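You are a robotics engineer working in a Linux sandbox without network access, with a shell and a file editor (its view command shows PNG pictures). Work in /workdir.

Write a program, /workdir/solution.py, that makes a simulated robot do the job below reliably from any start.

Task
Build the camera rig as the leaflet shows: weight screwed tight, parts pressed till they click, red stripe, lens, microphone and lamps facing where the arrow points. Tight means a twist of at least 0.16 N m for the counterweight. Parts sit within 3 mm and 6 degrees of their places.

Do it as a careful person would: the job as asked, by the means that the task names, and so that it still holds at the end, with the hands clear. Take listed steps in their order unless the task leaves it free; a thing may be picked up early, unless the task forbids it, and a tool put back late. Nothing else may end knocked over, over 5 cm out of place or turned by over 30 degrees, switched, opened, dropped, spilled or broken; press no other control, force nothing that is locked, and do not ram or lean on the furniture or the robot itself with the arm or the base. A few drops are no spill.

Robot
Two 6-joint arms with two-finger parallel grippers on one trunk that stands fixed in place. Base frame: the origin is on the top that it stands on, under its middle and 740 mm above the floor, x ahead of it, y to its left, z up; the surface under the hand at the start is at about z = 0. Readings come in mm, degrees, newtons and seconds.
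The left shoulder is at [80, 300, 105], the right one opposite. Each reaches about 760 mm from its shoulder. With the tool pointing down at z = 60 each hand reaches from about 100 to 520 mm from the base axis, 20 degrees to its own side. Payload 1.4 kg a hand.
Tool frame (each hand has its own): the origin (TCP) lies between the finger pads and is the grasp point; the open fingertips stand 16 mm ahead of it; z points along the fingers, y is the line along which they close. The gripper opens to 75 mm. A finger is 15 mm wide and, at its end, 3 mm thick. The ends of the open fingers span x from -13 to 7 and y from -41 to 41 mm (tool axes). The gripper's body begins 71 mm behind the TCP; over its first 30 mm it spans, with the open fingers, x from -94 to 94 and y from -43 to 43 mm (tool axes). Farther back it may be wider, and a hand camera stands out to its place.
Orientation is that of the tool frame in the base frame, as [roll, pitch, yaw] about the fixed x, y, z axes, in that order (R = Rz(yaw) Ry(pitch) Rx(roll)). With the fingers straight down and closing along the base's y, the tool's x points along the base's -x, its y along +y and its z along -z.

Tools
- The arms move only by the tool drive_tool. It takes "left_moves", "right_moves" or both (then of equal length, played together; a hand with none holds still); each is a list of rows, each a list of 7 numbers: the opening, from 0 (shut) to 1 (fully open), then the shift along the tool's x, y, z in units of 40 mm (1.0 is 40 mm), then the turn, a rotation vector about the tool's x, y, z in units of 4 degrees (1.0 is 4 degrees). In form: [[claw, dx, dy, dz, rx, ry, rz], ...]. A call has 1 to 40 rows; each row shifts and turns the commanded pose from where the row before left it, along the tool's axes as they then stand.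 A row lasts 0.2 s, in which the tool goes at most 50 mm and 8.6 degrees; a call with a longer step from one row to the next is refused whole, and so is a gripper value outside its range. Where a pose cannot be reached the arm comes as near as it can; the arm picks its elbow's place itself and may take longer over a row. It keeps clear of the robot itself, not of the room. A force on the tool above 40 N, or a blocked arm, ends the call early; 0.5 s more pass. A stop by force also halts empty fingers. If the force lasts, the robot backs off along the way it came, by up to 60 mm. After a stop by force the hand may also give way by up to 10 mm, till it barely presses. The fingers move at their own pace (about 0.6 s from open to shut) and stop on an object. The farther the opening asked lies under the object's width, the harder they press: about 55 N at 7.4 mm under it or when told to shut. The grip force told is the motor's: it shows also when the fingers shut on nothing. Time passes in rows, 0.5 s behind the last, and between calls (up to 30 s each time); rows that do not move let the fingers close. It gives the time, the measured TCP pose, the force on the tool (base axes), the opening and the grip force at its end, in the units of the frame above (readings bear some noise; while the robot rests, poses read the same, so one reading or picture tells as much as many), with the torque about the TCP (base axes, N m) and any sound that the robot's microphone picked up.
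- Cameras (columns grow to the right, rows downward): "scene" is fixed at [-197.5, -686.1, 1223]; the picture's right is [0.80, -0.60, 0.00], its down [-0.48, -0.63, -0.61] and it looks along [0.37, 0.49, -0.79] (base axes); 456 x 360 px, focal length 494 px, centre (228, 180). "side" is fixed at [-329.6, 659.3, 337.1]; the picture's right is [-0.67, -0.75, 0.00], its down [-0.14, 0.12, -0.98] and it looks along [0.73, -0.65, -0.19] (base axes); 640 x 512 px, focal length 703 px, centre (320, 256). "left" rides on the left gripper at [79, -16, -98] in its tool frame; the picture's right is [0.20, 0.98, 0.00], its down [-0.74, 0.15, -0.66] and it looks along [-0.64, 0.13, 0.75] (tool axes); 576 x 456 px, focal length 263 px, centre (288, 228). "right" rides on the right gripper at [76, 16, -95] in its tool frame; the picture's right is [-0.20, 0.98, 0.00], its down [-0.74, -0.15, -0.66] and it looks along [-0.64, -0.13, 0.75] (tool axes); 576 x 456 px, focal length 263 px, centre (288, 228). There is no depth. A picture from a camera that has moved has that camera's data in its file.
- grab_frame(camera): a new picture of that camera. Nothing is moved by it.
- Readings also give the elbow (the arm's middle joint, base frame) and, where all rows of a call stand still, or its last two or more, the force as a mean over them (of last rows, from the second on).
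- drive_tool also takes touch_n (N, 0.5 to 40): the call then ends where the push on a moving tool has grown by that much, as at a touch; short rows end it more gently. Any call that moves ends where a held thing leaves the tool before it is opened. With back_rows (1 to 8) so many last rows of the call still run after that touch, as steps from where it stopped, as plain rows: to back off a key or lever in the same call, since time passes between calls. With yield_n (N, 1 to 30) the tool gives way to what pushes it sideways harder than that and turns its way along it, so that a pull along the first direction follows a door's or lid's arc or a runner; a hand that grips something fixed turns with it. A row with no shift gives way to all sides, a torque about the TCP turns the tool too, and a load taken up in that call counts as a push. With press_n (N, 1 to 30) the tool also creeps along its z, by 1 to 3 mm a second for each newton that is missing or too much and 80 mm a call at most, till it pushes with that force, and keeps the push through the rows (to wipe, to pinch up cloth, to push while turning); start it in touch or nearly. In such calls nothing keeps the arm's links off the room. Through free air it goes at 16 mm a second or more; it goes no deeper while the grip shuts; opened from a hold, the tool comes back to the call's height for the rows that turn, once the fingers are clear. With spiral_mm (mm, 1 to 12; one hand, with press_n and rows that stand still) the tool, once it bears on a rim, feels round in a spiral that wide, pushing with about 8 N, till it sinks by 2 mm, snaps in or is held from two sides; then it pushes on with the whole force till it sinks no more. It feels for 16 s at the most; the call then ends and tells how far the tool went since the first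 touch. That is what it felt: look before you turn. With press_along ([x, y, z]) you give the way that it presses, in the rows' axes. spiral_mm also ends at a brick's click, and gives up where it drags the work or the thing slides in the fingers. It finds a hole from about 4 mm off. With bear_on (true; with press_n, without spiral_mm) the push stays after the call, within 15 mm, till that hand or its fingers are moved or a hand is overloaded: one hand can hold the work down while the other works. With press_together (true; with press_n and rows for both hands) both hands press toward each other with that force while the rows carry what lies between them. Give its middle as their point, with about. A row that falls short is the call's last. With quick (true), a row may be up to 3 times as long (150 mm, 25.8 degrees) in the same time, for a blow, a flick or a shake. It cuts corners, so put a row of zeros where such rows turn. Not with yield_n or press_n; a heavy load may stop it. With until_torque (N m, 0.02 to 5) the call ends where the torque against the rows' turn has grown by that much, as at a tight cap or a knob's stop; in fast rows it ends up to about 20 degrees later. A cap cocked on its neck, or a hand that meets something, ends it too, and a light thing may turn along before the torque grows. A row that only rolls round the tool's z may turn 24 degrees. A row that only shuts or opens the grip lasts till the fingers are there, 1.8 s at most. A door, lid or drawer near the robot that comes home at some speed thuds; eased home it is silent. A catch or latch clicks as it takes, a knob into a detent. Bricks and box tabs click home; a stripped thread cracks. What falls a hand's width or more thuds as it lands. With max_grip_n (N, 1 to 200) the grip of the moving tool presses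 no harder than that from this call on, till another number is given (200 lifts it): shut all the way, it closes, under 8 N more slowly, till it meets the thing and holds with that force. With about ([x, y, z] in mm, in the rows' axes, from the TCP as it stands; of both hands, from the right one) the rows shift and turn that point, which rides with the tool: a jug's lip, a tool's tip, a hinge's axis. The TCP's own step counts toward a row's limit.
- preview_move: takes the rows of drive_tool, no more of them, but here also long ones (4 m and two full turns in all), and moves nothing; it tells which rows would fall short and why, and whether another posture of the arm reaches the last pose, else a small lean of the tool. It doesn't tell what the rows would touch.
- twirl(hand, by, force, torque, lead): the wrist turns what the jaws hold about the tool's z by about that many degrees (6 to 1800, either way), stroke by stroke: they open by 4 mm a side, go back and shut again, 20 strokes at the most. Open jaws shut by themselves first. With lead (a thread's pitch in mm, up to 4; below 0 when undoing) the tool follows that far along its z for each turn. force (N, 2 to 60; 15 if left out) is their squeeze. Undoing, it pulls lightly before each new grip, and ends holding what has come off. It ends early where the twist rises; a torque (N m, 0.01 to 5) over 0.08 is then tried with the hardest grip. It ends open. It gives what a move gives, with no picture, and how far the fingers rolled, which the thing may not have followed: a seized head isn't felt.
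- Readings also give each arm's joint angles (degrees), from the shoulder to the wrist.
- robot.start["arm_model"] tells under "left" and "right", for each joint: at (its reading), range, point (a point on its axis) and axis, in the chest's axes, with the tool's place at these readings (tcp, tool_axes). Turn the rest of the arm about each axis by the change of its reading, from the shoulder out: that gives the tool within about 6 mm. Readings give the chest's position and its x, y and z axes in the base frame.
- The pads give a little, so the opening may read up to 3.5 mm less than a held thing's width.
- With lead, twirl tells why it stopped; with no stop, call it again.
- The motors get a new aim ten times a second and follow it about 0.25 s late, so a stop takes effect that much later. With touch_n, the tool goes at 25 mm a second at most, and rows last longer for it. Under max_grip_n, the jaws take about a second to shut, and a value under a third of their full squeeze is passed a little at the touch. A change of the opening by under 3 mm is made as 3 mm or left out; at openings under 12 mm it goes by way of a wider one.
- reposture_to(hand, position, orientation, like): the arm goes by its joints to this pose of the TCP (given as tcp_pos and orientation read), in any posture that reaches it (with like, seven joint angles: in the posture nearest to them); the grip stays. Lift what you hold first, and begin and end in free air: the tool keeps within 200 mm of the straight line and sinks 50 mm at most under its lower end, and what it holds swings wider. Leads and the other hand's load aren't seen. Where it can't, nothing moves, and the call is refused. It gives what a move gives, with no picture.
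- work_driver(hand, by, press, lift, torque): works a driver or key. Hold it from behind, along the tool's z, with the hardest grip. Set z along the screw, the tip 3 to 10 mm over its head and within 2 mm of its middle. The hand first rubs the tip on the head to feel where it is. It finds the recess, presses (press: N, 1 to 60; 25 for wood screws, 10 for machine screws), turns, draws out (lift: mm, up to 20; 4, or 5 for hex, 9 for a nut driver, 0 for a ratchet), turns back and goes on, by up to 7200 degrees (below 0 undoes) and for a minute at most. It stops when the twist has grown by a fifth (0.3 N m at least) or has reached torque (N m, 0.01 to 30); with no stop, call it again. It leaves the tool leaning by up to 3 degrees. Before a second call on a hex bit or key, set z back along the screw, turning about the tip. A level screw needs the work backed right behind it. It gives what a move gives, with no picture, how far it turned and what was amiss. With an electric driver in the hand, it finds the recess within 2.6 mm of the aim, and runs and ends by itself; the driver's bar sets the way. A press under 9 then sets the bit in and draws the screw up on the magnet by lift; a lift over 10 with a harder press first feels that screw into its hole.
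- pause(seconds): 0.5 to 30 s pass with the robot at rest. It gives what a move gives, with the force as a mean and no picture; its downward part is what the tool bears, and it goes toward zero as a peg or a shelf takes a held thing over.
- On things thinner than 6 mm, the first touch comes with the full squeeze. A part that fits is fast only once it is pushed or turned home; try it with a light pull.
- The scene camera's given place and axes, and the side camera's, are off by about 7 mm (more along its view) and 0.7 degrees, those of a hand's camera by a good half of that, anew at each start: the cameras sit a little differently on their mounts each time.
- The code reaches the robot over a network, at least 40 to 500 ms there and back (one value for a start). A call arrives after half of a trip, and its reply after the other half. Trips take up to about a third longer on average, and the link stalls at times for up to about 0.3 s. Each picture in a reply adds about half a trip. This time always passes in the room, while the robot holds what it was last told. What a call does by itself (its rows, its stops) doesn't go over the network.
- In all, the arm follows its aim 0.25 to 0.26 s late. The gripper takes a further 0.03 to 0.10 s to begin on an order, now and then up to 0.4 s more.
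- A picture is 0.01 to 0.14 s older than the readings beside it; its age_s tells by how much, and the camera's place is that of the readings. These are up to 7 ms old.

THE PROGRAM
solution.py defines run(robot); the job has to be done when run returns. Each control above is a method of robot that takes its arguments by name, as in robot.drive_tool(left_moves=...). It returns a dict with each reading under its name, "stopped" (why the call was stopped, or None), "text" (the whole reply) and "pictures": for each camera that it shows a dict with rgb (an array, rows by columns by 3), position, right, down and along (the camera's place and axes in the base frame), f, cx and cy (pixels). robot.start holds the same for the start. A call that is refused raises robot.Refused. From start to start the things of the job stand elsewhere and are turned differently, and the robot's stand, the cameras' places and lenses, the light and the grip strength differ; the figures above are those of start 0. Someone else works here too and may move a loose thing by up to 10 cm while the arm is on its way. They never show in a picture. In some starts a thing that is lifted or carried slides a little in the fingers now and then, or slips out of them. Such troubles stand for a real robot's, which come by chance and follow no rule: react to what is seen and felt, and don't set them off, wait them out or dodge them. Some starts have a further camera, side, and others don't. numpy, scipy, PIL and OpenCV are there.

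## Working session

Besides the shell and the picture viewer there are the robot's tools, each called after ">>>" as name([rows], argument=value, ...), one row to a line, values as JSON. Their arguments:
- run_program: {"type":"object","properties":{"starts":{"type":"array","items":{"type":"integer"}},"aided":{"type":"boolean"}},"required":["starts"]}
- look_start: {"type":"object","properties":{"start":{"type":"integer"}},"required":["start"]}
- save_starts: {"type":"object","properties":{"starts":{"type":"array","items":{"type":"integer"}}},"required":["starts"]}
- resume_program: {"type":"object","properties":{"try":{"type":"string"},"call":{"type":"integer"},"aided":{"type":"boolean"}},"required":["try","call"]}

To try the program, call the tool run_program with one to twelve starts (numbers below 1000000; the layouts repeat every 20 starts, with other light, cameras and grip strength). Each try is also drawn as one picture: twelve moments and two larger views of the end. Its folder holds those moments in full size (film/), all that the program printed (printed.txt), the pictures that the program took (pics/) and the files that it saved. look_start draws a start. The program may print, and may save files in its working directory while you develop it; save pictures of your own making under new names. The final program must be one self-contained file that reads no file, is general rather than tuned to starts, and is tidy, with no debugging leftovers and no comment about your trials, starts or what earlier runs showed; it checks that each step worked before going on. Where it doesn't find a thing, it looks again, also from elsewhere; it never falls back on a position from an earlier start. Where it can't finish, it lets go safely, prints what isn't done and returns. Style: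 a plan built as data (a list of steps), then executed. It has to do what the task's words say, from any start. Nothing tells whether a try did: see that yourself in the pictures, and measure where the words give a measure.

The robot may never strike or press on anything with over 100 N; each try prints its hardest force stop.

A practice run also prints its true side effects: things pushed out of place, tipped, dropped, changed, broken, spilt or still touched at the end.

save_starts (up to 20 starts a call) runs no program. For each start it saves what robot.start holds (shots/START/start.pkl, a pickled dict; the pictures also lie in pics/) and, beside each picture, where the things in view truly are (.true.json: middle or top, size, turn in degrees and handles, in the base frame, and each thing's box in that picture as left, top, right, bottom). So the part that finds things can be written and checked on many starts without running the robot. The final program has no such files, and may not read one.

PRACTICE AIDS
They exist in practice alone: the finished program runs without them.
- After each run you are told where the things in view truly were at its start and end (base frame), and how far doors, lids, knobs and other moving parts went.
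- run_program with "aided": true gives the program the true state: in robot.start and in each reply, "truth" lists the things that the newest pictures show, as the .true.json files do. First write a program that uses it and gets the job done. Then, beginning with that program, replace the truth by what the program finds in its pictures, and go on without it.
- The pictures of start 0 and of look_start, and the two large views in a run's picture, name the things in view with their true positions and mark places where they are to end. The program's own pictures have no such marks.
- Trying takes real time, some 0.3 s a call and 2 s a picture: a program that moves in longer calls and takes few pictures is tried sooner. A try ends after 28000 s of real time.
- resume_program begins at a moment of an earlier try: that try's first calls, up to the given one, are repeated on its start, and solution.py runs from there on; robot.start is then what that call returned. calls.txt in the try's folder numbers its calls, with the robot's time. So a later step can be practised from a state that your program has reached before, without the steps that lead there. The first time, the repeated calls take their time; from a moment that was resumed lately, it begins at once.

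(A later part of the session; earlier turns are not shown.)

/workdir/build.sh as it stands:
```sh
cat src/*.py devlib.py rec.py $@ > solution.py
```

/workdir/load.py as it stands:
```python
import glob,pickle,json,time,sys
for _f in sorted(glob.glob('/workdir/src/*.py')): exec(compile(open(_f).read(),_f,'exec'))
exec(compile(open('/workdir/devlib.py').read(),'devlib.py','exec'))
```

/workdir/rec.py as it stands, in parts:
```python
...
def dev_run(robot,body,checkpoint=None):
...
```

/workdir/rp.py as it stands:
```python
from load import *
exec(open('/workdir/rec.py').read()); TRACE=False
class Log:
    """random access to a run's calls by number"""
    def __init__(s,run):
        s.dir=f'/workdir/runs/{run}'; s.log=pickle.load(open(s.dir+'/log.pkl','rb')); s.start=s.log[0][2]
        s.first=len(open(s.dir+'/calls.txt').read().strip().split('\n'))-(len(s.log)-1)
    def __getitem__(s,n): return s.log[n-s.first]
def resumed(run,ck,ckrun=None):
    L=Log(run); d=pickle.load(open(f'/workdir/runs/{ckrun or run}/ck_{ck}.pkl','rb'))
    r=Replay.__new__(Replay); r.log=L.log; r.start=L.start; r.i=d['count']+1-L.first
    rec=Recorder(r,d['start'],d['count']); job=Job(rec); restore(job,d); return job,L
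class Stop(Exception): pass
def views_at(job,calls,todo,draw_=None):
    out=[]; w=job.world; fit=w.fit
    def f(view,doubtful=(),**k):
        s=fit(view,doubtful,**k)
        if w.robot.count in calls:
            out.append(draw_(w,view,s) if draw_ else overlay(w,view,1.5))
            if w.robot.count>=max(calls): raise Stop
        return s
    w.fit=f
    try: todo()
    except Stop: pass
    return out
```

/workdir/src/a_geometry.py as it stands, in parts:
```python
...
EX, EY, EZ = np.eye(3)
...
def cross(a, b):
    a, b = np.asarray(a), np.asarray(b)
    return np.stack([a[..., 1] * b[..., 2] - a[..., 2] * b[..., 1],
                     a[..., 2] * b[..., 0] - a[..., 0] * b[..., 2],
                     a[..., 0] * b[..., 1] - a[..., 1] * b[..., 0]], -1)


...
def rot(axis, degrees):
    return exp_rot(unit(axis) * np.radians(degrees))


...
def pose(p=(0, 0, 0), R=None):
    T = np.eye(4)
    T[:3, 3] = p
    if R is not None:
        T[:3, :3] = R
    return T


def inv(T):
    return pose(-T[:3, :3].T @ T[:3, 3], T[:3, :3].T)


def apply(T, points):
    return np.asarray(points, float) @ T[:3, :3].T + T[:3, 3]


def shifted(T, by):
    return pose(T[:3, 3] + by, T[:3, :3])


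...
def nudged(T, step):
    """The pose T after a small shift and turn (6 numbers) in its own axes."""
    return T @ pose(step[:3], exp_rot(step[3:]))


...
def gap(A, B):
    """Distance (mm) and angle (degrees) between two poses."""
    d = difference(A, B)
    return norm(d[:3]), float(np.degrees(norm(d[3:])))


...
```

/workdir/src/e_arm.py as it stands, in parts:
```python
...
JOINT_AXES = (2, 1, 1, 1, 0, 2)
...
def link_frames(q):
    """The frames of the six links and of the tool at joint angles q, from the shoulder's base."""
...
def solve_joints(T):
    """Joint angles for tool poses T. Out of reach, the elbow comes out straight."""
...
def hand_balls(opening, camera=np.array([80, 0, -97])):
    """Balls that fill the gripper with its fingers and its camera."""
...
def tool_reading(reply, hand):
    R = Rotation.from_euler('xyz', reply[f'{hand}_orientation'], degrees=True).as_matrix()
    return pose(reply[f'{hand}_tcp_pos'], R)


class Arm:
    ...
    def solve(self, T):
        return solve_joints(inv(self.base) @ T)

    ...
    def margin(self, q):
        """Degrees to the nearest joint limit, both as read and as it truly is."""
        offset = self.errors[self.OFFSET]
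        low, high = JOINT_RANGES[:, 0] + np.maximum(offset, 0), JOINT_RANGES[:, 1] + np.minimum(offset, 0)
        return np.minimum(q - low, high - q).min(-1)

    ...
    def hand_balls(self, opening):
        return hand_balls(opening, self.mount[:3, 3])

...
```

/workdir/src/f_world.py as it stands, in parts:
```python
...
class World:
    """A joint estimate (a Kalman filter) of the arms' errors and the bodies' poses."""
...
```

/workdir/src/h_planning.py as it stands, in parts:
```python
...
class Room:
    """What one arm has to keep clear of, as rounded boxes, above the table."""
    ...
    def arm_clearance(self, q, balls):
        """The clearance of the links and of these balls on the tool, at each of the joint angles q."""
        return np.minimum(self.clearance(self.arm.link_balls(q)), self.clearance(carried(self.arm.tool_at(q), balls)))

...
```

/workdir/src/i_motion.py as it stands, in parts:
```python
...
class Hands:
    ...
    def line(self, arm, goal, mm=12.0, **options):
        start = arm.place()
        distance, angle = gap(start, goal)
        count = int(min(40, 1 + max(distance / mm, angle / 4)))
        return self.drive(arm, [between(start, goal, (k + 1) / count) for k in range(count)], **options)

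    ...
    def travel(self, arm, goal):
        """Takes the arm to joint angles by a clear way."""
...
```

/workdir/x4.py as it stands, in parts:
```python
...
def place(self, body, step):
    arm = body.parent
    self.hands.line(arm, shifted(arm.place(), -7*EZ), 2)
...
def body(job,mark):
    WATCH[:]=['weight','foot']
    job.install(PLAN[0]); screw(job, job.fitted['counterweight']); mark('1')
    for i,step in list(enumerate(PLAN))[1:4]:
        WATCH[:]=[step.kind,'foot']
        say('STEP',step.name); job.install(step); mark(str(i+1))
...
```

>>> resume_program(try="008_start1", call=40, aided=true)

```text
start 1: the program ran to its end; ended at 376 s after 124 calls; force stops 0; side effects: none; picture: runs/011_start1/film.png
truly, at the start (base frame, mm): rig foot middle [318.0, 30.0, 28.0], turned -90.0 degrees; lamp filter middle [273.0, -260.0, 49.0], turned -90.0 degrees; lamp filter middle [323.0, -260.0, 49.0], turned -90.0 degrees; counterweight middle [297.0, -137.0, 26.0], turned -16.0 degrees; column middle [268.0, 170.0, 65.0], turned -90.0 degrees; cross rail middle [465.0, 30.0, 24.0], turned -90.0 degrees; camera middle [270.0, 262.0, 47.0], turned 16.0 degrees; microphone middle [455.0, 319.0, 33.0], turned 24.0 degrees; video lamp middle [391.0, -220.0, 58.0], turned 176.0 degrees; video lamp middle [438.0, -300.0, 58.0], turned -86.0 degrees; filter stand middle [298.0, -260.0, 18.0], turned -90.0 degrees; green napkin middle [434.0, -478.0, 20.0], its own corners [[363.0, -566.0, 6.0], [509.0, -558.0, 6.0], [512.0, -422.0, 7.0], [354.0, -428.0, 5.0]], 27% lying open; camera rig leaflet middle [627.0, 259.0, 133.0], turned -90.0 degrees; napkin tub middle [433.0, -545.0, 30.0], turned -90.0 degrees; prep board middle [353.0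, 30.0, 5.0], turned -90.0 degrees; towel tub middle [433.0, 575.0, 30.0], turned -90.0 degrees
truly, at the end (base frame, mm): rig foot middle [318.0, 30.0, 28.0], turned -90.0 degrees; lamp filter middle [273.0, -260.0, 49.0], turned -90.0 degrees; lamp filter middle [323.0, -260.0, 49.0], turned -90.0 degrees; counterweight middle [380.0, 30.0, 48.0], turned 120.0 degrees; column middle [303.0, 30.0, 82.0], turned -90.0 degrees; cross rail middle [321.0, 121.0, 98.0], turned -102.0 degrees; camera middle [171.0, 153.0, 34.0], turned -124.0 degrees; microphone middle [455.0, 319.0, 33.0], turned 24.0 degrees; video lamp middle [391.0, -220.0, 58.0], turned 176.0 degrees; video lamp middle [438.0, -300.0, 58.0], turned -86.0 degrees; prep board middle [353.0, 30.0, 5.0], turned -90.0 degrees; green napkin middle [434.0, -478.0, 20.0], its own corners [[363.0, -566.0, 6.0], [509.0, -558.0, 6.0], [512.0, -422.0, 7.0], [354.0, -428.0, 5.0]], 27% lying open; napkin tub middle [433.0, -545.0, 30.0], turned -90.0 degrees; red napkin middle [433.0, -611.0, 20.0], its own corners [[355.0, -664.0, 23.0], [513.0, -670.0, 7.0], [512.0, -547.0, 5.0], [358.0, -548.0, 10.0]], 24% lying open; filter stand middle [298.0, -260.0, 18.0], turned -90.0 degrees; camera rig leaflet middle [627.0, 259.0, 133.0], turned -90.0 degrees
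left 80
stroke 0 75 None [0.11, 0.12, 0.06]  {weig 380 30 49 y-68 t0} {foot 318 30 28 y-90 t0}
stroke 1 75 None [0.41, 0.16, 0.06]  {weig 380 30 48 y-142 t0} {foot 318 30 28 y-90 t0}
stroke 2 75 None [0.08, -0.14, 0.11]  {weig 380 30 48 y145 t0} {foot 318 30 28 y-90 t0}
stroke 3 25 stopped in row 7 (left hand): the torque grew by the amount asked; the commanded pose is now the measured one [-0.29, -0.22, -0.07]  {weig 380 30 48 y120 t0} {foot 318 30 28 y-90 t0}
CHECKPOINT 1 87
STEP column
before [ 0.37  0.58 20.89  0.08 -0.2   0.24]
after [ 5.01  3.7  18.34 -0.75 -7.38  0.16] the left tool went since the first touch: [0.6, 1.5, -2.7]
CHECKPOINT 2 113
STEP cross rail
before [-0.14  0.03 12.12 -0.06  0.03  0.12]
after [ -3.77  -4.43 -12.72   2.95  -6.48  -0.87] the left tool went since the first touch: [-4.3, 3.3, -9.1] | stopped in row 6 (left hand): it sank and bears again, or is held from two sides; the commanded pose is now the measured one
CHECKPOINT 3 136
STEP camera
before [ 0.1  -0.35 10.97 -0.08  0.12 -0.07]
after [-33.62  -7.74 -16.35   2.91  -9.81  -3.58] the left tool went since the first touch: [-6.1, 36.3, -43.0] | stopped in row 6 (left hand): it sank and bears again, or is held from two sides; the commanded pose is now the measured one
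CHECKPOINT 4 164
```

```bash
cd /workdir; cut -c1-280 runs/011_start1/trace.txt | sed -n 8,125p
```

```text
  #47 drive r 4  [294.6, -132.7, 58.1] F [0.8, 0.3, -6.5] o 47.1    {weig 295 -137 47 y-16 t1} {foot 318 30 28 y-90 t0}
  #48 drive r 22  [376.7, 36.1, 96.1] F [-6.7, -8.1, -8.0] o 47.1    {weig 378 30 82 y10 t2} {foot 318 30 28 y-90 t0}
  #49 look r foot:199/0.71 boar:168/1.00 colu:23/1.00 rail:201/0.97 micr:65/0.79 weig:65/0.63 | dweig [0.5, 1.0, -0.2, 1.4, -0.8, -0.0]
      truth foot[318.0, 30.0, 28.0] y-90.0 t0 weig[378.0, 31.0, 83.0] y10.0 t2 est [377.9, 28.2, 83.7, 2.0, 0.8, -90.7]
  #50 drive r 6  [381.1, 36.9, 73.0] F [-6.7, -8.4, -7.3] o 47.1    {weig 381 32 59 y11 t1} {foot 318 30 28 y-90 t0}
  #51 drive r 1  [377.2, 35.5, 72.3] F [-1.7, -2.9, -6.6] o 47.1    {weig 378 30 58 y11 t2} {foot 318 30 28 y-90 t0}
  #52 look r foot:207/0.69 boar:141/0.93 colu:14/1.00 rail:137/0.94 micr:42/0.93 weig:67/0.54 | dweig [0.1, 0.2, -0.1, 0.7, -0.3, -0.0]
      truth foot[318.0, 30.0, 28.0] y-90.0 t0 weig[378.0, 30.0, 58.0] y11.0 t2 est [378.4, 27.0, 59.1, 0.6, -0.4, -90.0]
  #53 drive r 1  [380.2, 36.7, 74.0] F [-4.2, -4.6, -5.6] o 47.1    {weig 380 32 60 y11 t2} {foot 318 30 28 y-90 t0}
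  #54 drive r 1  [378.6, 37.1, 73.6] F [-6.5, -7.6, -6.8] o 47.1    {weig 379 31 60 y11 t2} {foot 318 30 28 y-90 t0}
  #55 drive r 1  [378.6, 35.8, 72.9] F [0.2, 1.0, -3.7] o 47.1    {weig 378 31 59 y11 t2} {foot 318 30 28 y-90 t0}
  #56 drive r 4  [378.4, 35.5, 70.3] F [2.9, 5.4, 5.6] o 47.1    {weig 378 31 57 y11 t2} {foot 318 30 28 y-90 t0}
  #57 drive r 1  [379.6, 35.0, 68.5] F [1.84, 2.86, 1.92] o 64.2    {weig 371 35 52 y15 t29} {foot 318 30 28 y-90 t0}
  #58 drive r 4  [379.6, 36.4, 89.5] F [6.6, 6.6, 1.1] o 64.2    {weig 371 35 52 y15 t29} {foot 318 30 28 y-90 t0}
  #59 drive r 3  [380.2, 34.4, 126.1] F [-2.9, -2.7, -2.3] o 64.2    {weig 371 35 52 y15 t29} {foot 318 30 28 y-90 t0}
  #60 look r foot:212/0.86 boar:197/1.00 colu:59/0.99 rail:190/0.97 micr:67/0.86 weig:92/0.09 | dweig [-0.0, 0.0, -0.0, -0.0, 0.0, -0.0]
      truth foot[318.0, 30.0, 28.0] y-90.0 t0 weig[371.0, 35.0, 52.0] y15.0 t29 est [381.0, 27.7, 56.7, 0.2, 0.1, -90.4]
left 80
  #61 drive r 40  [214.2, -475.4, 193.5] F [-0.2, -0.1, -2.3] o 64.2    {weig 371 35 52 y15 t29} {foot 318 30 28 y-90 t0}
  #62 drive r 4  [233.5, -503.4, 230.1] F [-2.7, 1.9, -4.7] o 64.2    {weig 371 35 52 y15 t29} {foot 318 30 28 y-90 t0}
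  #63 drive l 34  [380.3, 37.3, 105.1] F [-4.0, 1.8, -1.1] o 61.9    {weig 371 35 52 y15 t29} {foot 318 30 28 y-90 t0}
  #64 look l foot:246/1.00 boar:156/1.00 rail:270/0.72 weig:87/0.17 | dweig [0.0, -0.0, 0.0, 0.0, 0.0, -0.0]
      truth foot[318.0, 30.0, 28.0] y-90.0 t0 weig[371.0, 35.0, 52.0] y15.0 t29 est [380.7, 28.1, 49.0, -0.0, -0.0, -90.2]
  #65 drive l 4  [380.8, 35.5, 71.0] F [-5.2, 2.9, -1.6] o 61.9    {weig 370 33 53 y14 t28} {foot 318 30 28 y-90 t0}
  #66 drive l 1  [380.7, 36.6, 70.5] F [1.5, -2.5, 3.8] o 62.3    {weig 370 33 53 y14 t28} {foot 318 30 28 y-90 t0}
  #67 drive l 6  [383.3, 40.8, 46.6] F [2.5, -2.0, -0.1] o 61.9    {weig 380 30 49 y7 t0} {foot 318 30 28 y-90 t0}
  #68 drive l 2  [382.5, 38.6, 48.2] F [1.5, -0.6, 0.1] o 61.9    {weig 380 30 49 y7 t0} {foot 318 30 28 y-90 t0}
  #69 drive l 1  [382.1, 38.2, 48.9] F [-4.8, 2.7, -0.9] o 61.9    {weig 380 30 49 y7 t0} {foot 318 30 28 y-90 t0}
  #70 drive l 1  [381.7, 38.0, 49.1] F [0.64, 0.02, 0.17] o 47.1    {weig 380 30 49 y7 t0} {foot 318 30 28 y-90 t0}
  #71 drive l 16 {'until_torque': 0.25} [384.5, 38.1, 53.0] F [5.8, -3.0, 3.0] o 47.1 M [0.11, 0.12, 0.06]    {weig 380 30 49 y-68 t0} {foot 318 30 28 y-90 t0}
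stroke 0 75 None [0.11, 0.12, 0.06]  {weig 380 30 49 y-68 t0} {foot 318 30 28 y-90 t0}
  #72 drive l 1  [383.1, 39.2, 52.1] F [5.08, -3.54, 1.15] o 60.0    {weig 380 30 49 y-68 t0} {foot 318 30 28 y-90 t0}
  #73 drive l 16  [381.1, 38.7, 48.7] F [-4.4, 2.7, -0.6] o 60.0    {weig 380 30 49 y-68 t0} {foot 318 30 28 y-90 t0}
  #74 drive l 1  [381.8, 38.4, 49.9] F [2.06, -1.36, 1.02] o 47.5    {weig 380 30 49 y-68 t0} {foot 318 30 28 y-90 t0}
  #75 drive l 16 {'until_torque': 0.25} [383.7, 38.0, 53.5] F [-2.9, 2.7, 1.4] o 47.5 M [0.41, 0.16, 0.06]    {weig 380 30 48 y-142 t0} {foot 318 30 28 y-90 t0}
stroke 1 75 None [0.41, 0.16, 0.06]  {weig 380 30 48 y-142 t0} {foot 318 30 28 y-90 t0}
  #76 drive l 1  [383.7, 38.2, 53.0] F [-1.3, 1.12, 0.52] o 60.4    {weig 380 30 49 y-142 t0} {foot 318 30 28 y-90 t0}
  #77 drive l 16  [380.4, 39.1, 46.2] F [4.4, -3.8, 1.1] o 60.4    {weig 380 30 49 y-142 t0} {foot 318 30 28 y-90 t0}
  #78 drive l 1  [381.8, 39.2, 45.8] F [-0.38, 0.19, 0.03] o 47.5    {weig 380 30 49 y-142 t0} {foot 318 30 28 y-90 t0}
  #79 drive l 16 {'until_torque': 0.25} [383.8, 38.6, 50.2] F [-8.4, 5.5, -4.7] o 47.5 M [0.08, -0.14, 0.11]    {weig 380 30 48 y145 t0} {foot 318 30 28 y-90 t0}
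stroke 2 75 None [0.08, -0.14, 0.11]  {weig 380 30 48 y145 t0} {foot 318 30 28 y-90 t0}
  #80 drive l 1  [383.3, 39.4, 50.8] F [-3.87, 2.46, -2.68] o 60.4    {weig 380 30 48 y144 t0} {foot 318 30 28 y-90 t0}
  #81 drive l 16  [379.3, 37.7, 47.2] F [-1.4, 0.2, -1.0] o 60.4    {weig 380 30 48 y144 t0} {foot 318 30 28 y-90 t0}
  #82 drive l 1  [381.1, 37.9, 48.4] F [1.7, -1.6, 0.6] o 60.4    {weig 380 30 48 y144 t0} {foot 318 30 28 y-90 t0}
  #83 drive l 1  [382.0, 38.3, 47.8] F [4.2, -2.72, 0.98] o 47.1    {weig 380 30 48 y145 t0} {foot 318 30 28 y-90 t0}
  #84 drive l 16 {'until_torque': 0.25} [381.6, 37.5, 49.4] F [2.2, -0.7, 1.9] o 47.1 M [-0.29, -0.22, -0.07] stopped in row 7 (left hand): the torque grew by the amount asked; the commanded pose is now the measured one stopped in row 7 (left hand): the torque grew by the amount 
stroke 3 25 stopped in row 7 (left hand): the torque grew by the amount asked; the commanded pose is now the measured one [-0.29, -0.22, -0.07]  {weig 380 30 48 y120 t0} {foot 318 30 28 y-90 t0}
  #85 drive l 1  [381.7, 37.7, 49.2] F [3.09, -1.57, 0.86] o 60.0    {weig 380 30 48 y120 t0} {foot 318 30 28 y-90 t0}
  #86 drive l 5  [382.3, 37.1, 98.7] F [5.7, -4.6, 3.0] o 60.0    {weig 380 30 48 y120 t0} {foot 318 30 28 y-90 t0}
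  #87 look l foot:229/0.99 boar:168/1.00 colu:141/0.86 rail:247/0.76 came:69/0.74 weig:88/0.48 | dweig [-0.0, 0.0, 0.0, -0.0, 0.0, 0.0]
      truth foot[318.0, 30.0, 28.0] y-90.0 t0 weig[380.0, 30.0, 48.0] y120.0 t0 est [380.7, 28.0, 43.0, 0.0, -0.0, -90.2]
CHECKPOINT 1 87
STEP column
  #88 drive l 40  [270.2, 204.1, 134.3] F [-1.9, -0.8, -1.0] o 48.3    {colu 268 170 65 y-90 t0} {foot 318 30 28 y-90 t0}
  #89 drive l 1  [266.8, 200.6, 130.7] F [1.5, -0.4, 1.3] o 48.3    {colu 268 170 65 y-90 t0} {foot 318 30 28 y-90 t0}
  #90 look l foot:70/0.99 boar:85/0.98 colu:149/0.90 rail:210/0.98 came:70/0.94 lamp:45/0.99 weig:28/0.88 | dcolu [0.3, 0.2, 0.0, 0.0, -0.0, -0.2]
      truth foot[318.0, 30.0, 28.0] y-90.0 t0 colu[268.0, 170.0, 65.0] y-90.0 t0 est [268.8, 169.7, 65.0, 0.0, -0.0, -89.7]
  #91 drive l 3  [270.3, 184.9, 100.3] F [1.1, -0.1, 1.3] o 48.3    {colu 268 170 65 y-90 t0} {foot 318 30 28 y-90 t0}
  #92 drive l 6  [271.1, 175.6, 84.2] F [0.8, 0.5, 0.9] o 48.3    {colu 268 170 65 y-90 t0} {foot 318 30 28 y-90 t0}
  #93 drive l 1  [269.7, 175.0, 82.3] F [3.0, 0.3, 0.6] o 48.3    {colu 268 170 65 y-90 t0} {foot 318 30 28 y-90 t0}
  #94 drive l 1  [270.0, 175.4, 82.2] F [0.57, 0.09, 0.43] o 25.5    {colu 268 170 65 y-90 t0} {foot 318 30 28 y-90 t0}
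  #95 drive l 4  [269.4, 174.8, 105.2] F [-0.8, 0.9, -2.8] o 25.5    {colu 267 167 66 y-89 t1} {foot 318 30 28 y-90 t0}
  #96 drive l 8  [308.3, 42.1, 141.8] F [-0.6, 1.3, -0.6] o 25.5    {colu 302 31 104 y-90 t1} {foot 318 30 28 y-90 t0}
  #97 look l foot:146/0.88 boar:158/1.00 colu:100/0.60 rail:304/0.95 weig:99/0.68 | dcolu [0.4, -0.0, 0.2, -0.4, 1.0, 0.5]
      truth foot[318.0, 30.0, 28.0] y-90.0 t0 colu[302.0, 31.0, 104.0] y-90.0 t1 est [302.8, 30.0, 126.8, -0.7, 1.5, -89.0]
  #98 drive l 6  [308.9, 42.7, 120.0] F [2.1, -1.3, 6.8] o 25.5    {colu 303 30 83 y-90 t1} {foot 318 30 28 y-90 t0}
  #99 drive l 1  [308.1, 42.3, 120.0] F [1.3, 0.5, 7.2] o 25.5    {colu 303 30 83 y-91 t1} {foot 318 30 28 y-90 t0}
  #100 look l foot:145/1.00 boar:99/1.00 colu:100/0.39 rail:270/0.96 weig:97/0.81 | dcolu [-0.0, 0.0, -0.0, -0.0, -0.0, -0.0]
      truth foot[318.0, 30.0, 28.0] y-90.0 t0 colu[303.0, 30.0, 83.0] y-91.0 t1 est [303.5, 30.1, 105.6, 0.1, 0.4, -90.0]
  #101 drive l 1  [307.9, 41.1, 119.0] F [-3.1, 4.8, 11.3] o 25.5    {colu 303 30 83 y-90 t0} {foot 318 30 28 y-90 t0}
  #102 drive l 1  [307.9, 40.2, 118.4] F [-0.9, 4.1, 13.0] o 25.5    {colu 303 29 83 y-90 t1} {foot 318 30 28 y-90 t0}
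  #103 drive l 1  [307.3, 39.6, 117.6] F [1.4, 4.5, 14.3] o 25.5  heard: snap  {colu 303 29 82 y-90 t1} {foot 318 30 28 y-90 t0}
  #104 drive l 1  [307.5, 39.5, 117.7] F [-2.2, 9.9, 13.4] o 25.5    {colu 303 29 82 y-90 t1} {foot 318 30 28 y-90 t0}
  #105 drive l 1  [307.2, 39.5, 117.5] F [2.4, 7.3, 16.8] o 25.5    {colu 303 29 82 y-90 t1} {foot 318 30 28 y-90 t0}
  #106 drive l 1  [307.3, 39.8, 117.4] F [-0.2, 9.0, 14.9] o 25.5    {colu 303 29 82 y-90 t1} {foot 318 30 28 y-90 t0}
before [ 0.37  0.58 20.89  0.08 -0.2   0.24]
  #107 drive l 6 {'press_n': 26, 'spiral_mm': 4} [311.3, 43.6, 113.1] F [0.82, 0.98, 8.64] o 25.5 M [-0.43, -0.22, 0.17]  the left tool went since the first touch: [0.6, 1.5, -2.7]  {colu 303 30 82 y-90 t0} {foot 318 30 28 y-90 t0}
after [ 5.01  3.7  18.34 -0.75 -7.38  0.16] the left tool went since the first touch: [0.6, 1.5, -2.7]
  #108 look l foot:140/0.14 boar:101/0.26 colu:106/0.22 rail:210/0.77 weig:99/0.15 | dcolu [0.0, 0.0, -0.0, 0.0, -0.0, -0.0]
      truth foot[318.0, 30.0, 28.0] y-90.0 t0 colu[303.0, 30.0, 82.0] y-90.0 t0 est [306.3, 29.9, 99.8, -0.8, -7.3, -90.0]
  #109 drive l 3  [311.4, 43.8, 114.5] F [-5.1, -3.6, -0.1] o 25.5    {colu 303 30 82 y-90 t0} {foot 318 30 28 y-90 t0}
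  #110 drive l 1  [312.7, 62.1, 108.1] F [-2.08, -0.92, 0.73] o 49.4    {colu 303 30 82 y-90 t0} {foot 318 30 28 y-90 t0}
  #111 drive l 4  [312.2, 57.5, 128.6] F [3.9, -3.0, 1.6] o 49.4    {colu 303 30 82 y-90 t0} {foot 318 30 28 y-90 t0}
  #112 drive l 3  [312.0, 75.2, 158.6] F [-4.0, 1.5, -3.7] o 49.4    {colu 303 30 82 y-90 t0} {foot 318 30 28 y-90 t0}
  #113 look l foot:132/0.98 boar:150/0.99 colu:144/0.09 rail:298/0.95 lamp:43/0.94 weig:91/0.87 | dcolu [-0.0, -0.0, -0.0, 0.0, 0.0, -0.0]
      truth foot[318.0, 30.0, 28.0] y-90.0 t0 colu[303.0, 30.0, 82.0] y-90.0 t0 est [308.2, 31.0, 100.8, -0.6, -6.3, -90.0]
CHECKPOINT 2 113
STEP cross rail
  #114 drive l 21  [469.0, 66.7, 76.5] F [-4.7, 0.8, -1.9] o 39.5    {rail 465 30 24 y-90 t0} {foot 318 30 28 y-90 t0}
  #115 look l foot:77/0.37 boar:146/0.90 colu:38/0.00 rail:108/1.00 lamp:19/1.00 weig:89/0.91 | drail [-0.0, 0.0, 0.0, 0.0, 0.0, 0.0]
      truth foot[318.0, 30.0, 28.0] y-90.0 t0 rail[465.0, 30.0, 24.0] y-90.0 t0 est [466.0, 29.3, 23.8, -0.0, -0.0, -90.1]
  #116 drive l 3  [470.8, 51.3, 46.0] F [-0.9, 0.6, 1.2] o 39.5    {rail 465 30 24 y-90 t0} {foot 318 30 28 y-90 t0}
  #117 drive l 1  [468.0, 50.8, 43.5] F [4.0, -0.9, 0.9] o 39.5    {rail 465 30 24 y-90 t0} {foot 318 30 28 y-90 t0}
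  #118 drive l 5  [468.3, 41.1, 29.5] F [-0.7, 0.4, 0.9] o 39.5    {rail 465 30 24 y-90 t0} {foot 318 30 28 y-90 t0}
  #119 drive l 1  [468.2, 40.9, 29.1] F [-3.7, 2.55, 0.12] o 29.6    {rail 465 30 24 y-90 t0} {foot 318 30 28 y-90 t0}
  #120 drive l 4  [466.9, 42.1, 48.4] F [0.0, 0.0, -2.5] o 29.6    {rail 463 32 42 y-90 t1} {foot 318 30 28 y-90 t0}
  #121 drive l 29  [313.9, 57.2, 196.9] F [-2.8, 0.8, -3.5] o 29.6    {rail 307 43 195 y-89 t6} {foot 318 30 28 y-90 t0}
  #122 look l foot:33/1.00 boar:163/1.00 rail:91/0.96 lamp:23/1.00 weig:19/1.00 | drail [-0.2, 0.1, -0.1, -0.2, 0.4, 0.2]
      truth foot[318.0, 30.0, 28.0] y-90.0 t0 rail[307.0, 43.0, 195.0] y-89.0 t6 est [307.6, 43.3, 195.4, -0.9, -5.1, -89.3]
  #123 drive l 6  [314.8, 52.6, 173.3] F [3.5, -2.2, 0.2] o 29.6    {rail 309 38 167 y-90 t6} {foot 318 30 28 y-90 t0}
  #124 drive l 1  [314.9, 53.3, 173.4] F [5.5, -2.9, 0.4] o 29.6    {rail 308 38 168 y-90 t7} {foot 318 30 28 y-90 t0}
  #125 look l foot:45/1.00 boar:160/1.00 rail:86/0.25 lamp:21/1.00 weig:28/1.00 | drail [0.0, 0.0, -0.0, -0.0, 0.0, -0.0]
      truth foot[318.0, 30.0, 28.0] y-90.0 t0 rail[308.0, 38.0, 168.0] y-90.0 t7 est [308.1, 38.2, 172.2, -0.8, -6.4, -90.0]
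  #126 drive l 1  [315.1, 53.5, 172.8] F [1.2, -0.8, -0.2] o 29.6    {rail 308 38 167 y-90 t7} {foot 318 30 28 y-90 t0}
  #127 drive l 1  [314.1, 52.0, 174.1] F [-2.2, 1.9, -6.0] o 29.6    {rail 308 38 168 y-90 t6} {foot 318 30 28 y-90 t0}
  #128 drive l 1  [313.2, 51.7, 173.2] F [2.1, -0.2, -1.6] o 29.6    {rail 307 37 167 y-90 t6} {foot 318 30 28 y-90 t0}
  #129 drive l 1  [313.5, 52.6, 172.9] F [0.8, -1.0, -0.8] o 29.6    {rail 307 37 167 y-90 t6} {foot 318 30 28 y-90 t0}
before [-0.14  0.03 12.12 -0.06  0.03  0.12]
  #130 drive l 6 {'press_n': 26, 'spiral_mm': 4} [307.8, 55.4, 145.1] F [1.04, 2.58, 9.07] o 29.6 M [-0.11, -0.03, -0.08] stopped in row 6 (left hand): it sank and bears again, or is held from two sides; the commanded pose is now the measured one the left tool went since the firs
after [ -3.77  -4.43 -12.72   2.95  -6.48  -0.87] the left tool went since the first touch: [-4.3, 3.3, -9.1] | stopped in row 6 (left hand): it sank and bears again, or is held from two sides; the commanded pose is now the measured one
  #131 look l foot:58/1.00 boar:156/1.00 rail:82/0.25 lamp:24/0.99 weig:48/0.93 | drail [-0.0, 0.0, 0.1, 0.0, -0.0, 0.0]
      truth foot[318.0, 30.0, 28.0] y-90.0 t0 rail[303.0, 42.0, 144.0] y-92.0 t33 est [302.8, 41.1, 146.7, 2.5, -12.8, -90.9]
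  #132 drive l 3  [307.8, 57.5, 149.0] F [-2.1, 1.2, -3.8] o 29.6    {rail 302 44 147 y-92 t32} {foot 318 30 28 y-90 t0}
  #133 drive l 1  [308.1, 57.8, 149.4] F [0.01, -0.16, -1.68] o 38.4    {rail 303 73 120 y-90 t45} {foot 318 30 28 y-90 t0}
  #134 drive l 3  [308.0, 69.4, 164.3] F [-5.1, 0.7, -3.4] o 38.4    {rail 303 111 102 y-90 t35} {foot 318 30 28 y-90 t0}
  #135 drive l 3  [304.0, 92.8, 190.8] F [-0.8, -1.1, -1.6] o 38.4    {rail 303 111 102 y-90 t35} {foot 318 30 28 y-90 t0}
  #136 look l foot:68/0.99 boar:159/1.00 colu:9/0.39 rail:74/0.07 lamp:52/0.98 weig:72/0.96 | drail [0.0, -0.0, -0.0, -0.0, 0.0, -0.0]
      truth foot[318.0, 30.0, 28.0] y-90.0 t0 rail[303.0, 111.0, 102.0] y-90.0 t35 est [304.2, 44.1, 149.8, 2.3, -11.9, -90.6]
```

```bash
cd /workdir && cat > t21.py <<'E'
from rp import *
data=[]
for run,lo,hi in (('011_start1',42,165),('008_start1',1,150),('009_start1',41,85)):
    L=Log(run); w=World(type('R',(),{'start':L.start}))
    for a in w.arms:
        prev=None
        for n in range(lo,hi):
            try: name,k,r=L[n]
            except IndexError: break
            if name=='grab_frame': continue
            T=tool_reading(r,a.name); q=solve_joints(inv(a.given_base)@T); F=a.given_base@link_frames(q)
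            f=np.array(r.get(a.name+'_mean force',r[a.name+'_contact_force'])); m=np.array(r[a.name+'_moment'])
            tau=np.array([(cross(T[:3,3]-F[j,:3,3],f)/1000+m)@F[j,:3,ax] for j,ax in enumerate(JOINT_AXES)])
            rows=k.get(a.name+'_moves')
            if prev and rows and 'press_n' not in k and not r['stopped'] and 'out of reach' not in r['text']:
                C=prev[0]
                for row in rows: C=nudged(C,np.r_[np.array(row[1:4])*40,np.radians(np.array(row[4:])*4)])
                if gap(C,prev[0])[0]<30 and gap(C,prev[0])[1]<6:
                    qc=solve_joints(inv(a.given_base)@C); data.append(np.r_[(qc-q),tau-prev[1]])
            prev=(T,tau)
D=np.array(data); print(len(D))
for j in range(6):
    x,y=D[:,j],D[:,6+j]; k=-(x@y)/(x@x); print(j,'K Nm/deg %.3f'%k,'rev %.3f'%(-(y@y)/(x@y)),'corr %.2f'%np.corrcoef(x,y)[0,1],'sd dq %.2f tau %.2f'%(x.std(),y.std()),'max',abs(x).max().round(2),abs(y).max().round(2))
job,L=resumed('011_start1','1'); w=job.world; body=job.fitted['counterweight']
grasp = np.argmin(body.part.grasps[:, 2, 2] + 0.01*body.part.costs); hold = body.part.grasps[grasp]
turns = np.array([pose(R=rot(EZ, -yaw)) @ hold for yaw in range(0, 360, 15)]); arm=w.arms[0]
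q=arm.solve(body.place()@turns); R=Room(w,arm,[body],alone=True)
print(np.c_[q,arm.margin(q),R.arm_clearance(q,arm.hand_balls(60))].round(0)); print(arm.errors[:6])
E
python t21.py
```

```text
176
0 K Nm/deg 0.703 rev 21.185 corr -0.18 sd dq 0.11 tau 0.44 max 0.44 2.49
1 K Nm/deg 1.449 rev 15.908 corr -0.30 sd dq 0.23 tau 1.09 max 0.89 4.43
2 K Nm/deg 0.755 rev 28.628 corr -0.16 sd dq 0.37 tau 1.72 max 1.31 5.84
3 K Nm/deg 0.008 rev 750.316 corr -0.00 sd dq 0.46 tau 1.13 max 2.84 3.58
4 K Nm/deg 0.167 rev 1.095 corr -0.39 sd dq 0.46 tau 0.20 max 4.31 1.26
5 K Nm/deg 0.096 rev 8.735 corr -0.11 sd dq 0.21 tau 0.19 max 1.43 0.63
[[ -43.   46.   44.   90.    0.   47.    6.    4.]
 [ -44.   44.   49.   88.    0.   61.    8.    4.]
 [ -45.   41.   54.   86.    0.   76.   10.    4.]
 [ -45.   38.   59.   84.    0.   91.   12.    4.]
 [ -44.   35.   63.   82.    0.  106.    9.    4.]
 [ -44.   32.   67.   81.    0.  121.   -7.    4.]
 [ -43.   30.   70.   79.    0.  137.  -23.    4.]
 [ -41.   29.   72.   79.    0.  154.  -39.    4.]
 [ -40.   28.   74.   78.    0.  170.  -56.    4.]
 [ -38.   28.   74.   78.    0. -173.  -57.    4.]
 [ -37.   29.   73.   79.    0. -156.  -40.    4.]
 [ -35.   30.   71.   79.    0. -140.  -24.    4.]
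 [ -34.   32.   68.   80.    0. -124.   -8.    4.]
 [ -33.   34.   64.   82.    0. -108.    8.    4.]
 [ -33.   37.   59.   83.    0.  -93.   12.    4.]
 [ -33.   40.   54.   85.    0.  -78.   11.    4.]
 [ -34.   43.   49.   88.    0.  -63.    8.    4.]
 [ -34.   46.   44.   90.    0.  -49.    6.    4.]
 [ -36.   49.   40.   92.    0.  -35.    4.    4.]
 [ -37.   50.   37.   93.    0.  -22.    3.    4.]
 [ -38.   52.   35.   94.    0.   -8.    2.    4.]
 [ -39.   52.   34.   94.    0.    6.    2.    4.]
 [ -41.   51.   36.   93.    0.   19.    3.    4.]
 [ -42.   49.   39.   92.    0.   33.    4.    4.]]
[ 0.1  -0.45 -0.38 -4.    0.39 -1.26]
```

```bash
cd /workdir && cat > x5.py <<'E'
def body(job,mark):
    w,h=job.world,job.hands; a=w.arms[0]; a.claw=0; out=[]
    for R in (rot(EZ,-20)@rot(EY,150), rot(EX,-30)@rot(EZ,-90)@rot(EY,180)):
        T=pose((370,190,50),R); h.travel(a,a.solve(T))
        tip=(a.place()@[0,0,15.5,1])[2]
        h.line(a,shifted(a.place(),-(tip-13)*EZ),5)
        C=a.reading.copy(); 
        def step(d):
            nonlocal C
            s=np.r_[C[:3,:3].T@np.array(d,float),0,0,0]; C=nudged(C,s)
            r=h.rows(a,[s/2,s/2,0*s,0*s])
            out.append((C.copy(),a.reading.copy(),r['left_mean force'],r['left_moment']))
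        for d in [(0,0,0)]+[(0,0,-3)]*6+[(8,0,0),(8,0,0),(-16,0,0),(-8,0,0),(-8,0,0),(16,0,0),(0,8,0),(0,8,0),(0,-16,0),(0,-8,0),(0,-8,0),(0,16,0),(0,0,9),(0,0,9),(0,0,15)]: step(d)
        h.line(a,shifted(a.place(),40*EZ))
    pickle.dump((a.given_base,out),open('k.pkl','wb'))
def run(robot): dev_run(robot,body,'/workdir/runs/008_start1/ck_0.pkl')
E
bash build.sh x5.py
```

```text
(no output)
```

>>> resume_program(try="008_start1", call=40)

```text
start 1: the program ran to its end; ended at 181 s after 45 calls; force stops 2, the hardest at 46 N; side effects: rig board is still touched; picture: runs/012_start1/film.png
truly, at the start (base frame, mm): rig foot middle [318.0, 30.0, 28.0], turned -90.0 degrees; lamp filter middle [273.0, -260.0, 49.0], turned -90.0 degrees; lamp filter middle [323.0, -260.0, 49.0], turned -90.0 degrees; counterweight middle [297.0, -137.0, 26.0], turned -16.0 degrees; column middle [268.0, 170.0, 65.0], turned -90.0 degrees; cross rail middle [465.0, 30.0, 24.0], turned -90.0 degrees; camera middle [270.0, 262.0, 47.0], turned 16.0 degrees; microphone middle [455.0, 319.0, 33.0], turned 24.0 degrees; video lamp middle [391.0, -220.0, 58.0], turned 176.0 degrees; video lamp middle [438.0, -300.0, 58.0], turned -86.0 degrees; filter stand middle [298.0, -260.0, 18.0], turned -90.0 degrees; green napkin middle [434.0, -478.0, 20.0], its own corners [[363.0, -566.0, 6.0], [509.0, -558.0, 6.0], [512.0, -422.0, 7.0], [354.0, -428.0, 5.0]], 27% lying open; camera rig leaflet middle [627.0, 259.0, 133.0], turned -90.0 degrees; napkin tub middle [433.0, -545.0, 30.0], turned -90.0 degrees; prep board middle [353.0, 30.0, 5.0], turned -90.0 degrees; towel tub middle [433.0, 575.0, 30.0], turned -90.0 degrees
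truly, at the end (base frame, mm): rig foot middle [318.0, 30.0, 28.0], turned -90.0 degrees; lamp filter middle [273.0, -260.0, 49.0], turned -90.0 degrees; lamp filter middle [323.0, -260.0, 49.0], turned -90.0 degrees; counterweight middle [297.0, -137.0, 26.0], turned -16.0 degrees; column middle [268.0, 170.0, 65.0], turned -90.0 degrees; cross rail middle [465.0, 30.0, 24.0], turned -90.0 degrees; camera middle [270.0, 262.0, 47.0], turned 16.0 degrees; microphone middle [455.0, 318.0, 33.0], turned 24.0 degrees; video lamp middle [391.0, -220.0, 58.0], turned 176.0 degrees; video lamp middle [438.0, -300.0, 58.0], turned -86.0 degrees; prep board middle [353.0, 30.0, 5.0], turned -90.0 degrees; camera rig leaflet middle [627.0, 259.0, 133.0], turned -90.0 degrees; green napkin middle [434.0, -478.0, 20.0], its own corners [[363.0, -566.0, 6.0], [509.0, -558.0, 6.0], [512.0, -422.0, 7.0], [354.0, -428.0, 5.0]], 27% lying open; napkin tub middle [433.0, -545.0, 30.0], turned -90.0 degrees; red napkin middle [433.0, -611.0, 20.0], its own corners [[355.0, -664.0, 23.0], [513.0, -670.0, 7.0], [512.0, -547.0, 5.0], [358.0, -548.0, 10.0]], 24% lying open; filter stand middle [298.0, -260.0, 18.0], turned -90.0 degrees
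Traceback (most recent call last):
  File "solution.py", line 2056, in dev_run
    try: body(job,mark)
         ~~~~^^^^^^^^^^
  File "solution.py", line 2071, in body
    for d in [(0,0,0)]+[(0,0,-3)]*6+[(8,0,0),(8,0,0),(-16,0,0),(-8,0,0),(-8,0,0),(16,0,0),(0,8,0),(0,8,0),(0,-16,0),(0,-8,0),(0,-8,0),(0,16,0),(0,0,9),(0,0,9),(0,0,15)]: step(d)
                                                                                                                                                                          ~~~~^^^
  File "solution.py", line 2070, in step
    out.append((C.copy(),a.reading.copy(),r['left_mean force'],r['left_moment']))
                                          ~^^^^^^^^^^^^^^^^^^^
KeyError: 'left_mean force'
```

```bash
cd /workdir; cat > t22.py <<'E'
from load import *
B,out=pickle.load(open('runs/012_start1/k.pkl','rb'))
rows=[]
for i,(C,T,f,m) in enumerate(out):
    q=solve_joints(inv(B)@T); F=B@link_frames(q); tip=apply(T,(2,0,14))
    tau=np.array([(cross(tip-F[j,:3,3],np.array(f))/1000)@F[j,:3,ax] for j,ax in enumerate(JOINT_AXES)])
    dq=solve_joints(inv(B)@C)-q; rows.append(np.r_[dq,tau])
    print(i,(C[:3,3]-T[:3,3]).round(1),tip.round(0),np.round(f,0),np.round(m,1),dq.round(1),tau.round(1))
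D=np.array(rows)
for j in range(6):
    x,y=D[:,j],D[:,6+j]; x=np.r_[x[:22]-x[:22].mean(),x[22:]-x[22:].mean()]; y=np.r_[y[:22]-y[:22].mean(),y[22:]-y[22:].mean()]
    print(j,'K Nm/rad %.1f'%(-57.3*(x@y)/(x@x)),'rev %.1f'%(-57.3*(y@y)/(x@y)))
E
python t22.py
```

```text
Traceback (most recent call last):
  File "/workdir/t22.py", line 2, in <module>
    B,out=pickle.load(open('runs/012_start1/k.pkl','rb'))
                      ~~~~^^^^^^^^^^^^^^^^^^^^^^^^^^^^^^
FileNotFoundError: [Errno 2] No such file or directory: 'runs/012_start1/k.pkl'
```

```bash
cd /workdir && cut -c1-220 runs/012_start1/trace.txt | head -48
```

```text
  #41 pause r 0 {'seconds': 0.5} [230.3, -499.9, 232.6] F [0.67, -0.3, 0.66] o 0.0 M [-0.01, 0.0, 0.0]   
  #42 drive l 18  [368.5, 195.6, 43.0] F [0.4, 0.0, 1.7] o 0.0   
  #43 drive l 6  [369.0, 195.1, 18.4] F [-0.4, 1.4, 6.6] o 0.0   
  #44 drive l 4  [369.0, 195.1, 18.4] F [0.3, 0.29, 6.65] o 0.0   
  #45 drive l 4  [368.9, 195.8, 17.6] F [-3.35, 1.39, 14.53] o 0.0   
  #46 drive l 4  [368.1, 195.2, 16.0] F [-6.67, 2.88, 22.48] o 0.0   
  #47 drive l 4  [367.7, 195.9, 14.0] F [-8.14, 2.93, 27.93] o 0.0   
  #48 drive l 4  [369.3, 196.2, 17.5] F [-12.57, 4.5, 37.15] o 0.4 stopped in row 4 (left hand): the force on the tool passed its limit at 44 N (the readings are from after the stop); the commanded pose is now the measur
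  #49 drive l 4  [369.2, 196.5, 16.8] F [-6.73, 2.44, 20.61] o 0.4  stops so far: 1, the hardest at 44 N 
  #50 drive l 4  [368.2, 196.2, 13.7] F [-6.98, 2.93, 23.88] o 0.4  stops so far: 1, the hardest at 44 N 
  #51 drive l 4  [369.1, 197.5, 13.9] F [-14.12, 3.82, 31.15] o 0.4  stops so far: 1, the hardest at 44 N 
  #52 drive l 4  [370.1, 197.7, 14.2] F [-15.15, 3.8, 33.39] o 0.4  stops so far: 1, the hardest at 44 N 
  #53 drive l 4  [368.3, 196.3, 13.9] F [-6.85, 3.06, 24.58] o 0.4  stops so far: 1, the hardest at 44 N 
  #54 drive l 4  [368.2, 195.6, 15.6] F [-4.26, 3.33, 20.72] o 0.4  stops so far: 1, the hardest at 44 N 
  #55 drive l 4  [367.7, 195.5, 16.3] F [0.06, 2.61, 14.32] o 0.0  stops so far: 1, the hardest at 44 N 
  #56 drive l 4  [368.6, 196.9, 14.1] F [-9.54, 3.07, 23.05] o 0.0  stops so far: 1, the hardest at 44 N 
  #57 drive l 4  [369.3, 198.5, 14.6] F [-6.41, -0.15, 22.61] o 0.0  stops so far: 1, the hardest at 44 N 
  #58 drive l 4  [369.5, 199.6, 13.8] F [-6.95, -2.12, 21.95] o 0.0  stops so far: 1, the hardest at 44 N 
  #59 drive l 4  [368.4, 196.2, 13.8] F [-9.87, 4.76, 23.84] o 0.0  stops so far: 1, the hardest at 44 N 
  #60 drive l 4  [368.0, 195.2, 13.8] F [-9.27, 6.47, 24.75] o 0.0  stops so far: 1, the hardest at 44 N 
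  #61 drive l 4  [368.4, 194.4, 14.4] F [-9.35, 8.12, 24.37] o 0.0  stops so far: 1, the hardest at 44 N 
  #62 drive l 4  [369.3, 197.2, 14.5] F [-6.67, 1.55, 22.25] o 0.0  stops so far: 1, the hardest at 44 N 
  #63 drive l 4  [370.4, 196.9, 18.2] F [-1.59, -0.24, 3.17] o 0.0  stops so far: 1, the hardest at 44 N 
  #64 drive l 4  [368.1, 196.5, 24.2] F [0.32, 0.11, -1.97] o 0.0  stops so far: 1, the hardest at 44 N 
  #65 drive l 4  [368.0, 196.3, 38.7] F [0.29, 0.56, -2.06] o 0.0  stops so far: 1, the hardest at 44 N 
  #66 drive l 4  [368.1, 196.6, 78.5] F [-0.4, 0.4, -2.3] o 0.0  stops so far: 1, the hardest at 44 N 
  #67 drive l 16  [370.0, 192.0, 48.3] F [3.7, -1.1, 0.5] o 0.0  stops so far: 1, the hardest at 44 N 
  #68 drive l 6  [368.6, 192.7, 23.3] F [0.5, 0.3, 3.9] o 0.0  stops so far: 1, the hardest at 44 N 
  #69 drive l 4  [368.6, 192.7, 23.4] F [0.29, 0.0, 3.31] o 0.0  stops so far: 1, the hardest at 44 N 
  #70 drive l 4  [368.1, 192.0, 22.7] F [0.27, 1.1, 10.05] o 0.0  stops so far: 1, the hardest at 44 N 
  #71 drive l 4  [367.9, 191.9, 22.2] F [-0.57, 2.91, 16.52] o 0.0  stops so far: 1, the hardest at 44 N 
  #72 drive l 4  [367.6, 191.8, 21.6] F [0.1, 4.11, 22.33] o 0.0  stops so far: 1, the hardest at 44 N 
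  #73 drive l 4  [366.7, 191.5, 19.1] F [-0.37, 6.27, 25.37] o 0.0  stops so far: 1, the hardest at 44 N 
  #74 drive l 4  [364.7, 192.1, 16.9] F [-1.93, 6.04, 28.32] o 0.0  stops so far: 1, the hardest at 44 N 
  #75 drive l 4  [364.4, 191.8, 16.5] F [-1.59, 7.93, 36.1] o 0.0  stops so far: 1, the hardest at 44 N 
  #76 drive l 4  [365.3, 192.3, 17.0] F [-5.19, 8.06, 34.79] o 0.0  stops so far: 1, the hardest at 44 N 
  #77 drive l 4  [366.3, 192.2, 17.4] F [-5.6, 7.33, 35.28] o 0.0  stops so far: 1, the hardest at 44 N 
  #78 drive l 4  [364.4, 191.9, 16.4] F [-0.81, 10.47, 38.11] o 0.0  stops so far: 1, the hardest at 44 N 
  #79 drive l 4  [363.6, 191.8, 15.7] F [0.07, 10.37, 36.32] o 0.0  stops so far: 1, the hardest at 44 N 
  #80 drive l 4  [362.7, 191.7, 15.6] F [0.89, 8.03, 32.43] o 0.0  stops so far: 1, the hardest at 44 N 
  #81 drive l 4  [364.5, 191.8, 16.5] F [-5.09, 7.64, 34.35] o 0.0  stops so far: 1, the hardest at 44 N 
  #82 drive l 4  [364.9, 193.3, 16.2] F [-1.29, 4.27, 30.28] o 0.0  stops so far: 1, the hardest at 44 N 
  #83 drive l 4  [366.2, 194.0, 17.2] F [-2.78, 0.67, 25.42] o 0.0  stops so far: 1, the hardest at 44 N 
  #84 drive l 4  [364.4, 192.0, 16.3] F [-1.84, 10.73, 35.47] o 0.0  stops so far: 1, the hardest at 44 N 
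  #85 drive l 4  [367.6, 191.2, 22.1] F [-1.7, 2.8, 13.9] o 0.0 stopped in row 2 (left hand): the force on the tool passed its limit at 46 N (the readings are from after the stop); the commanded pose is now the measured 
Traceback (most recent call last):
  File "solution.py", line 2056, in dev_run
    try: body(job,mark)
```

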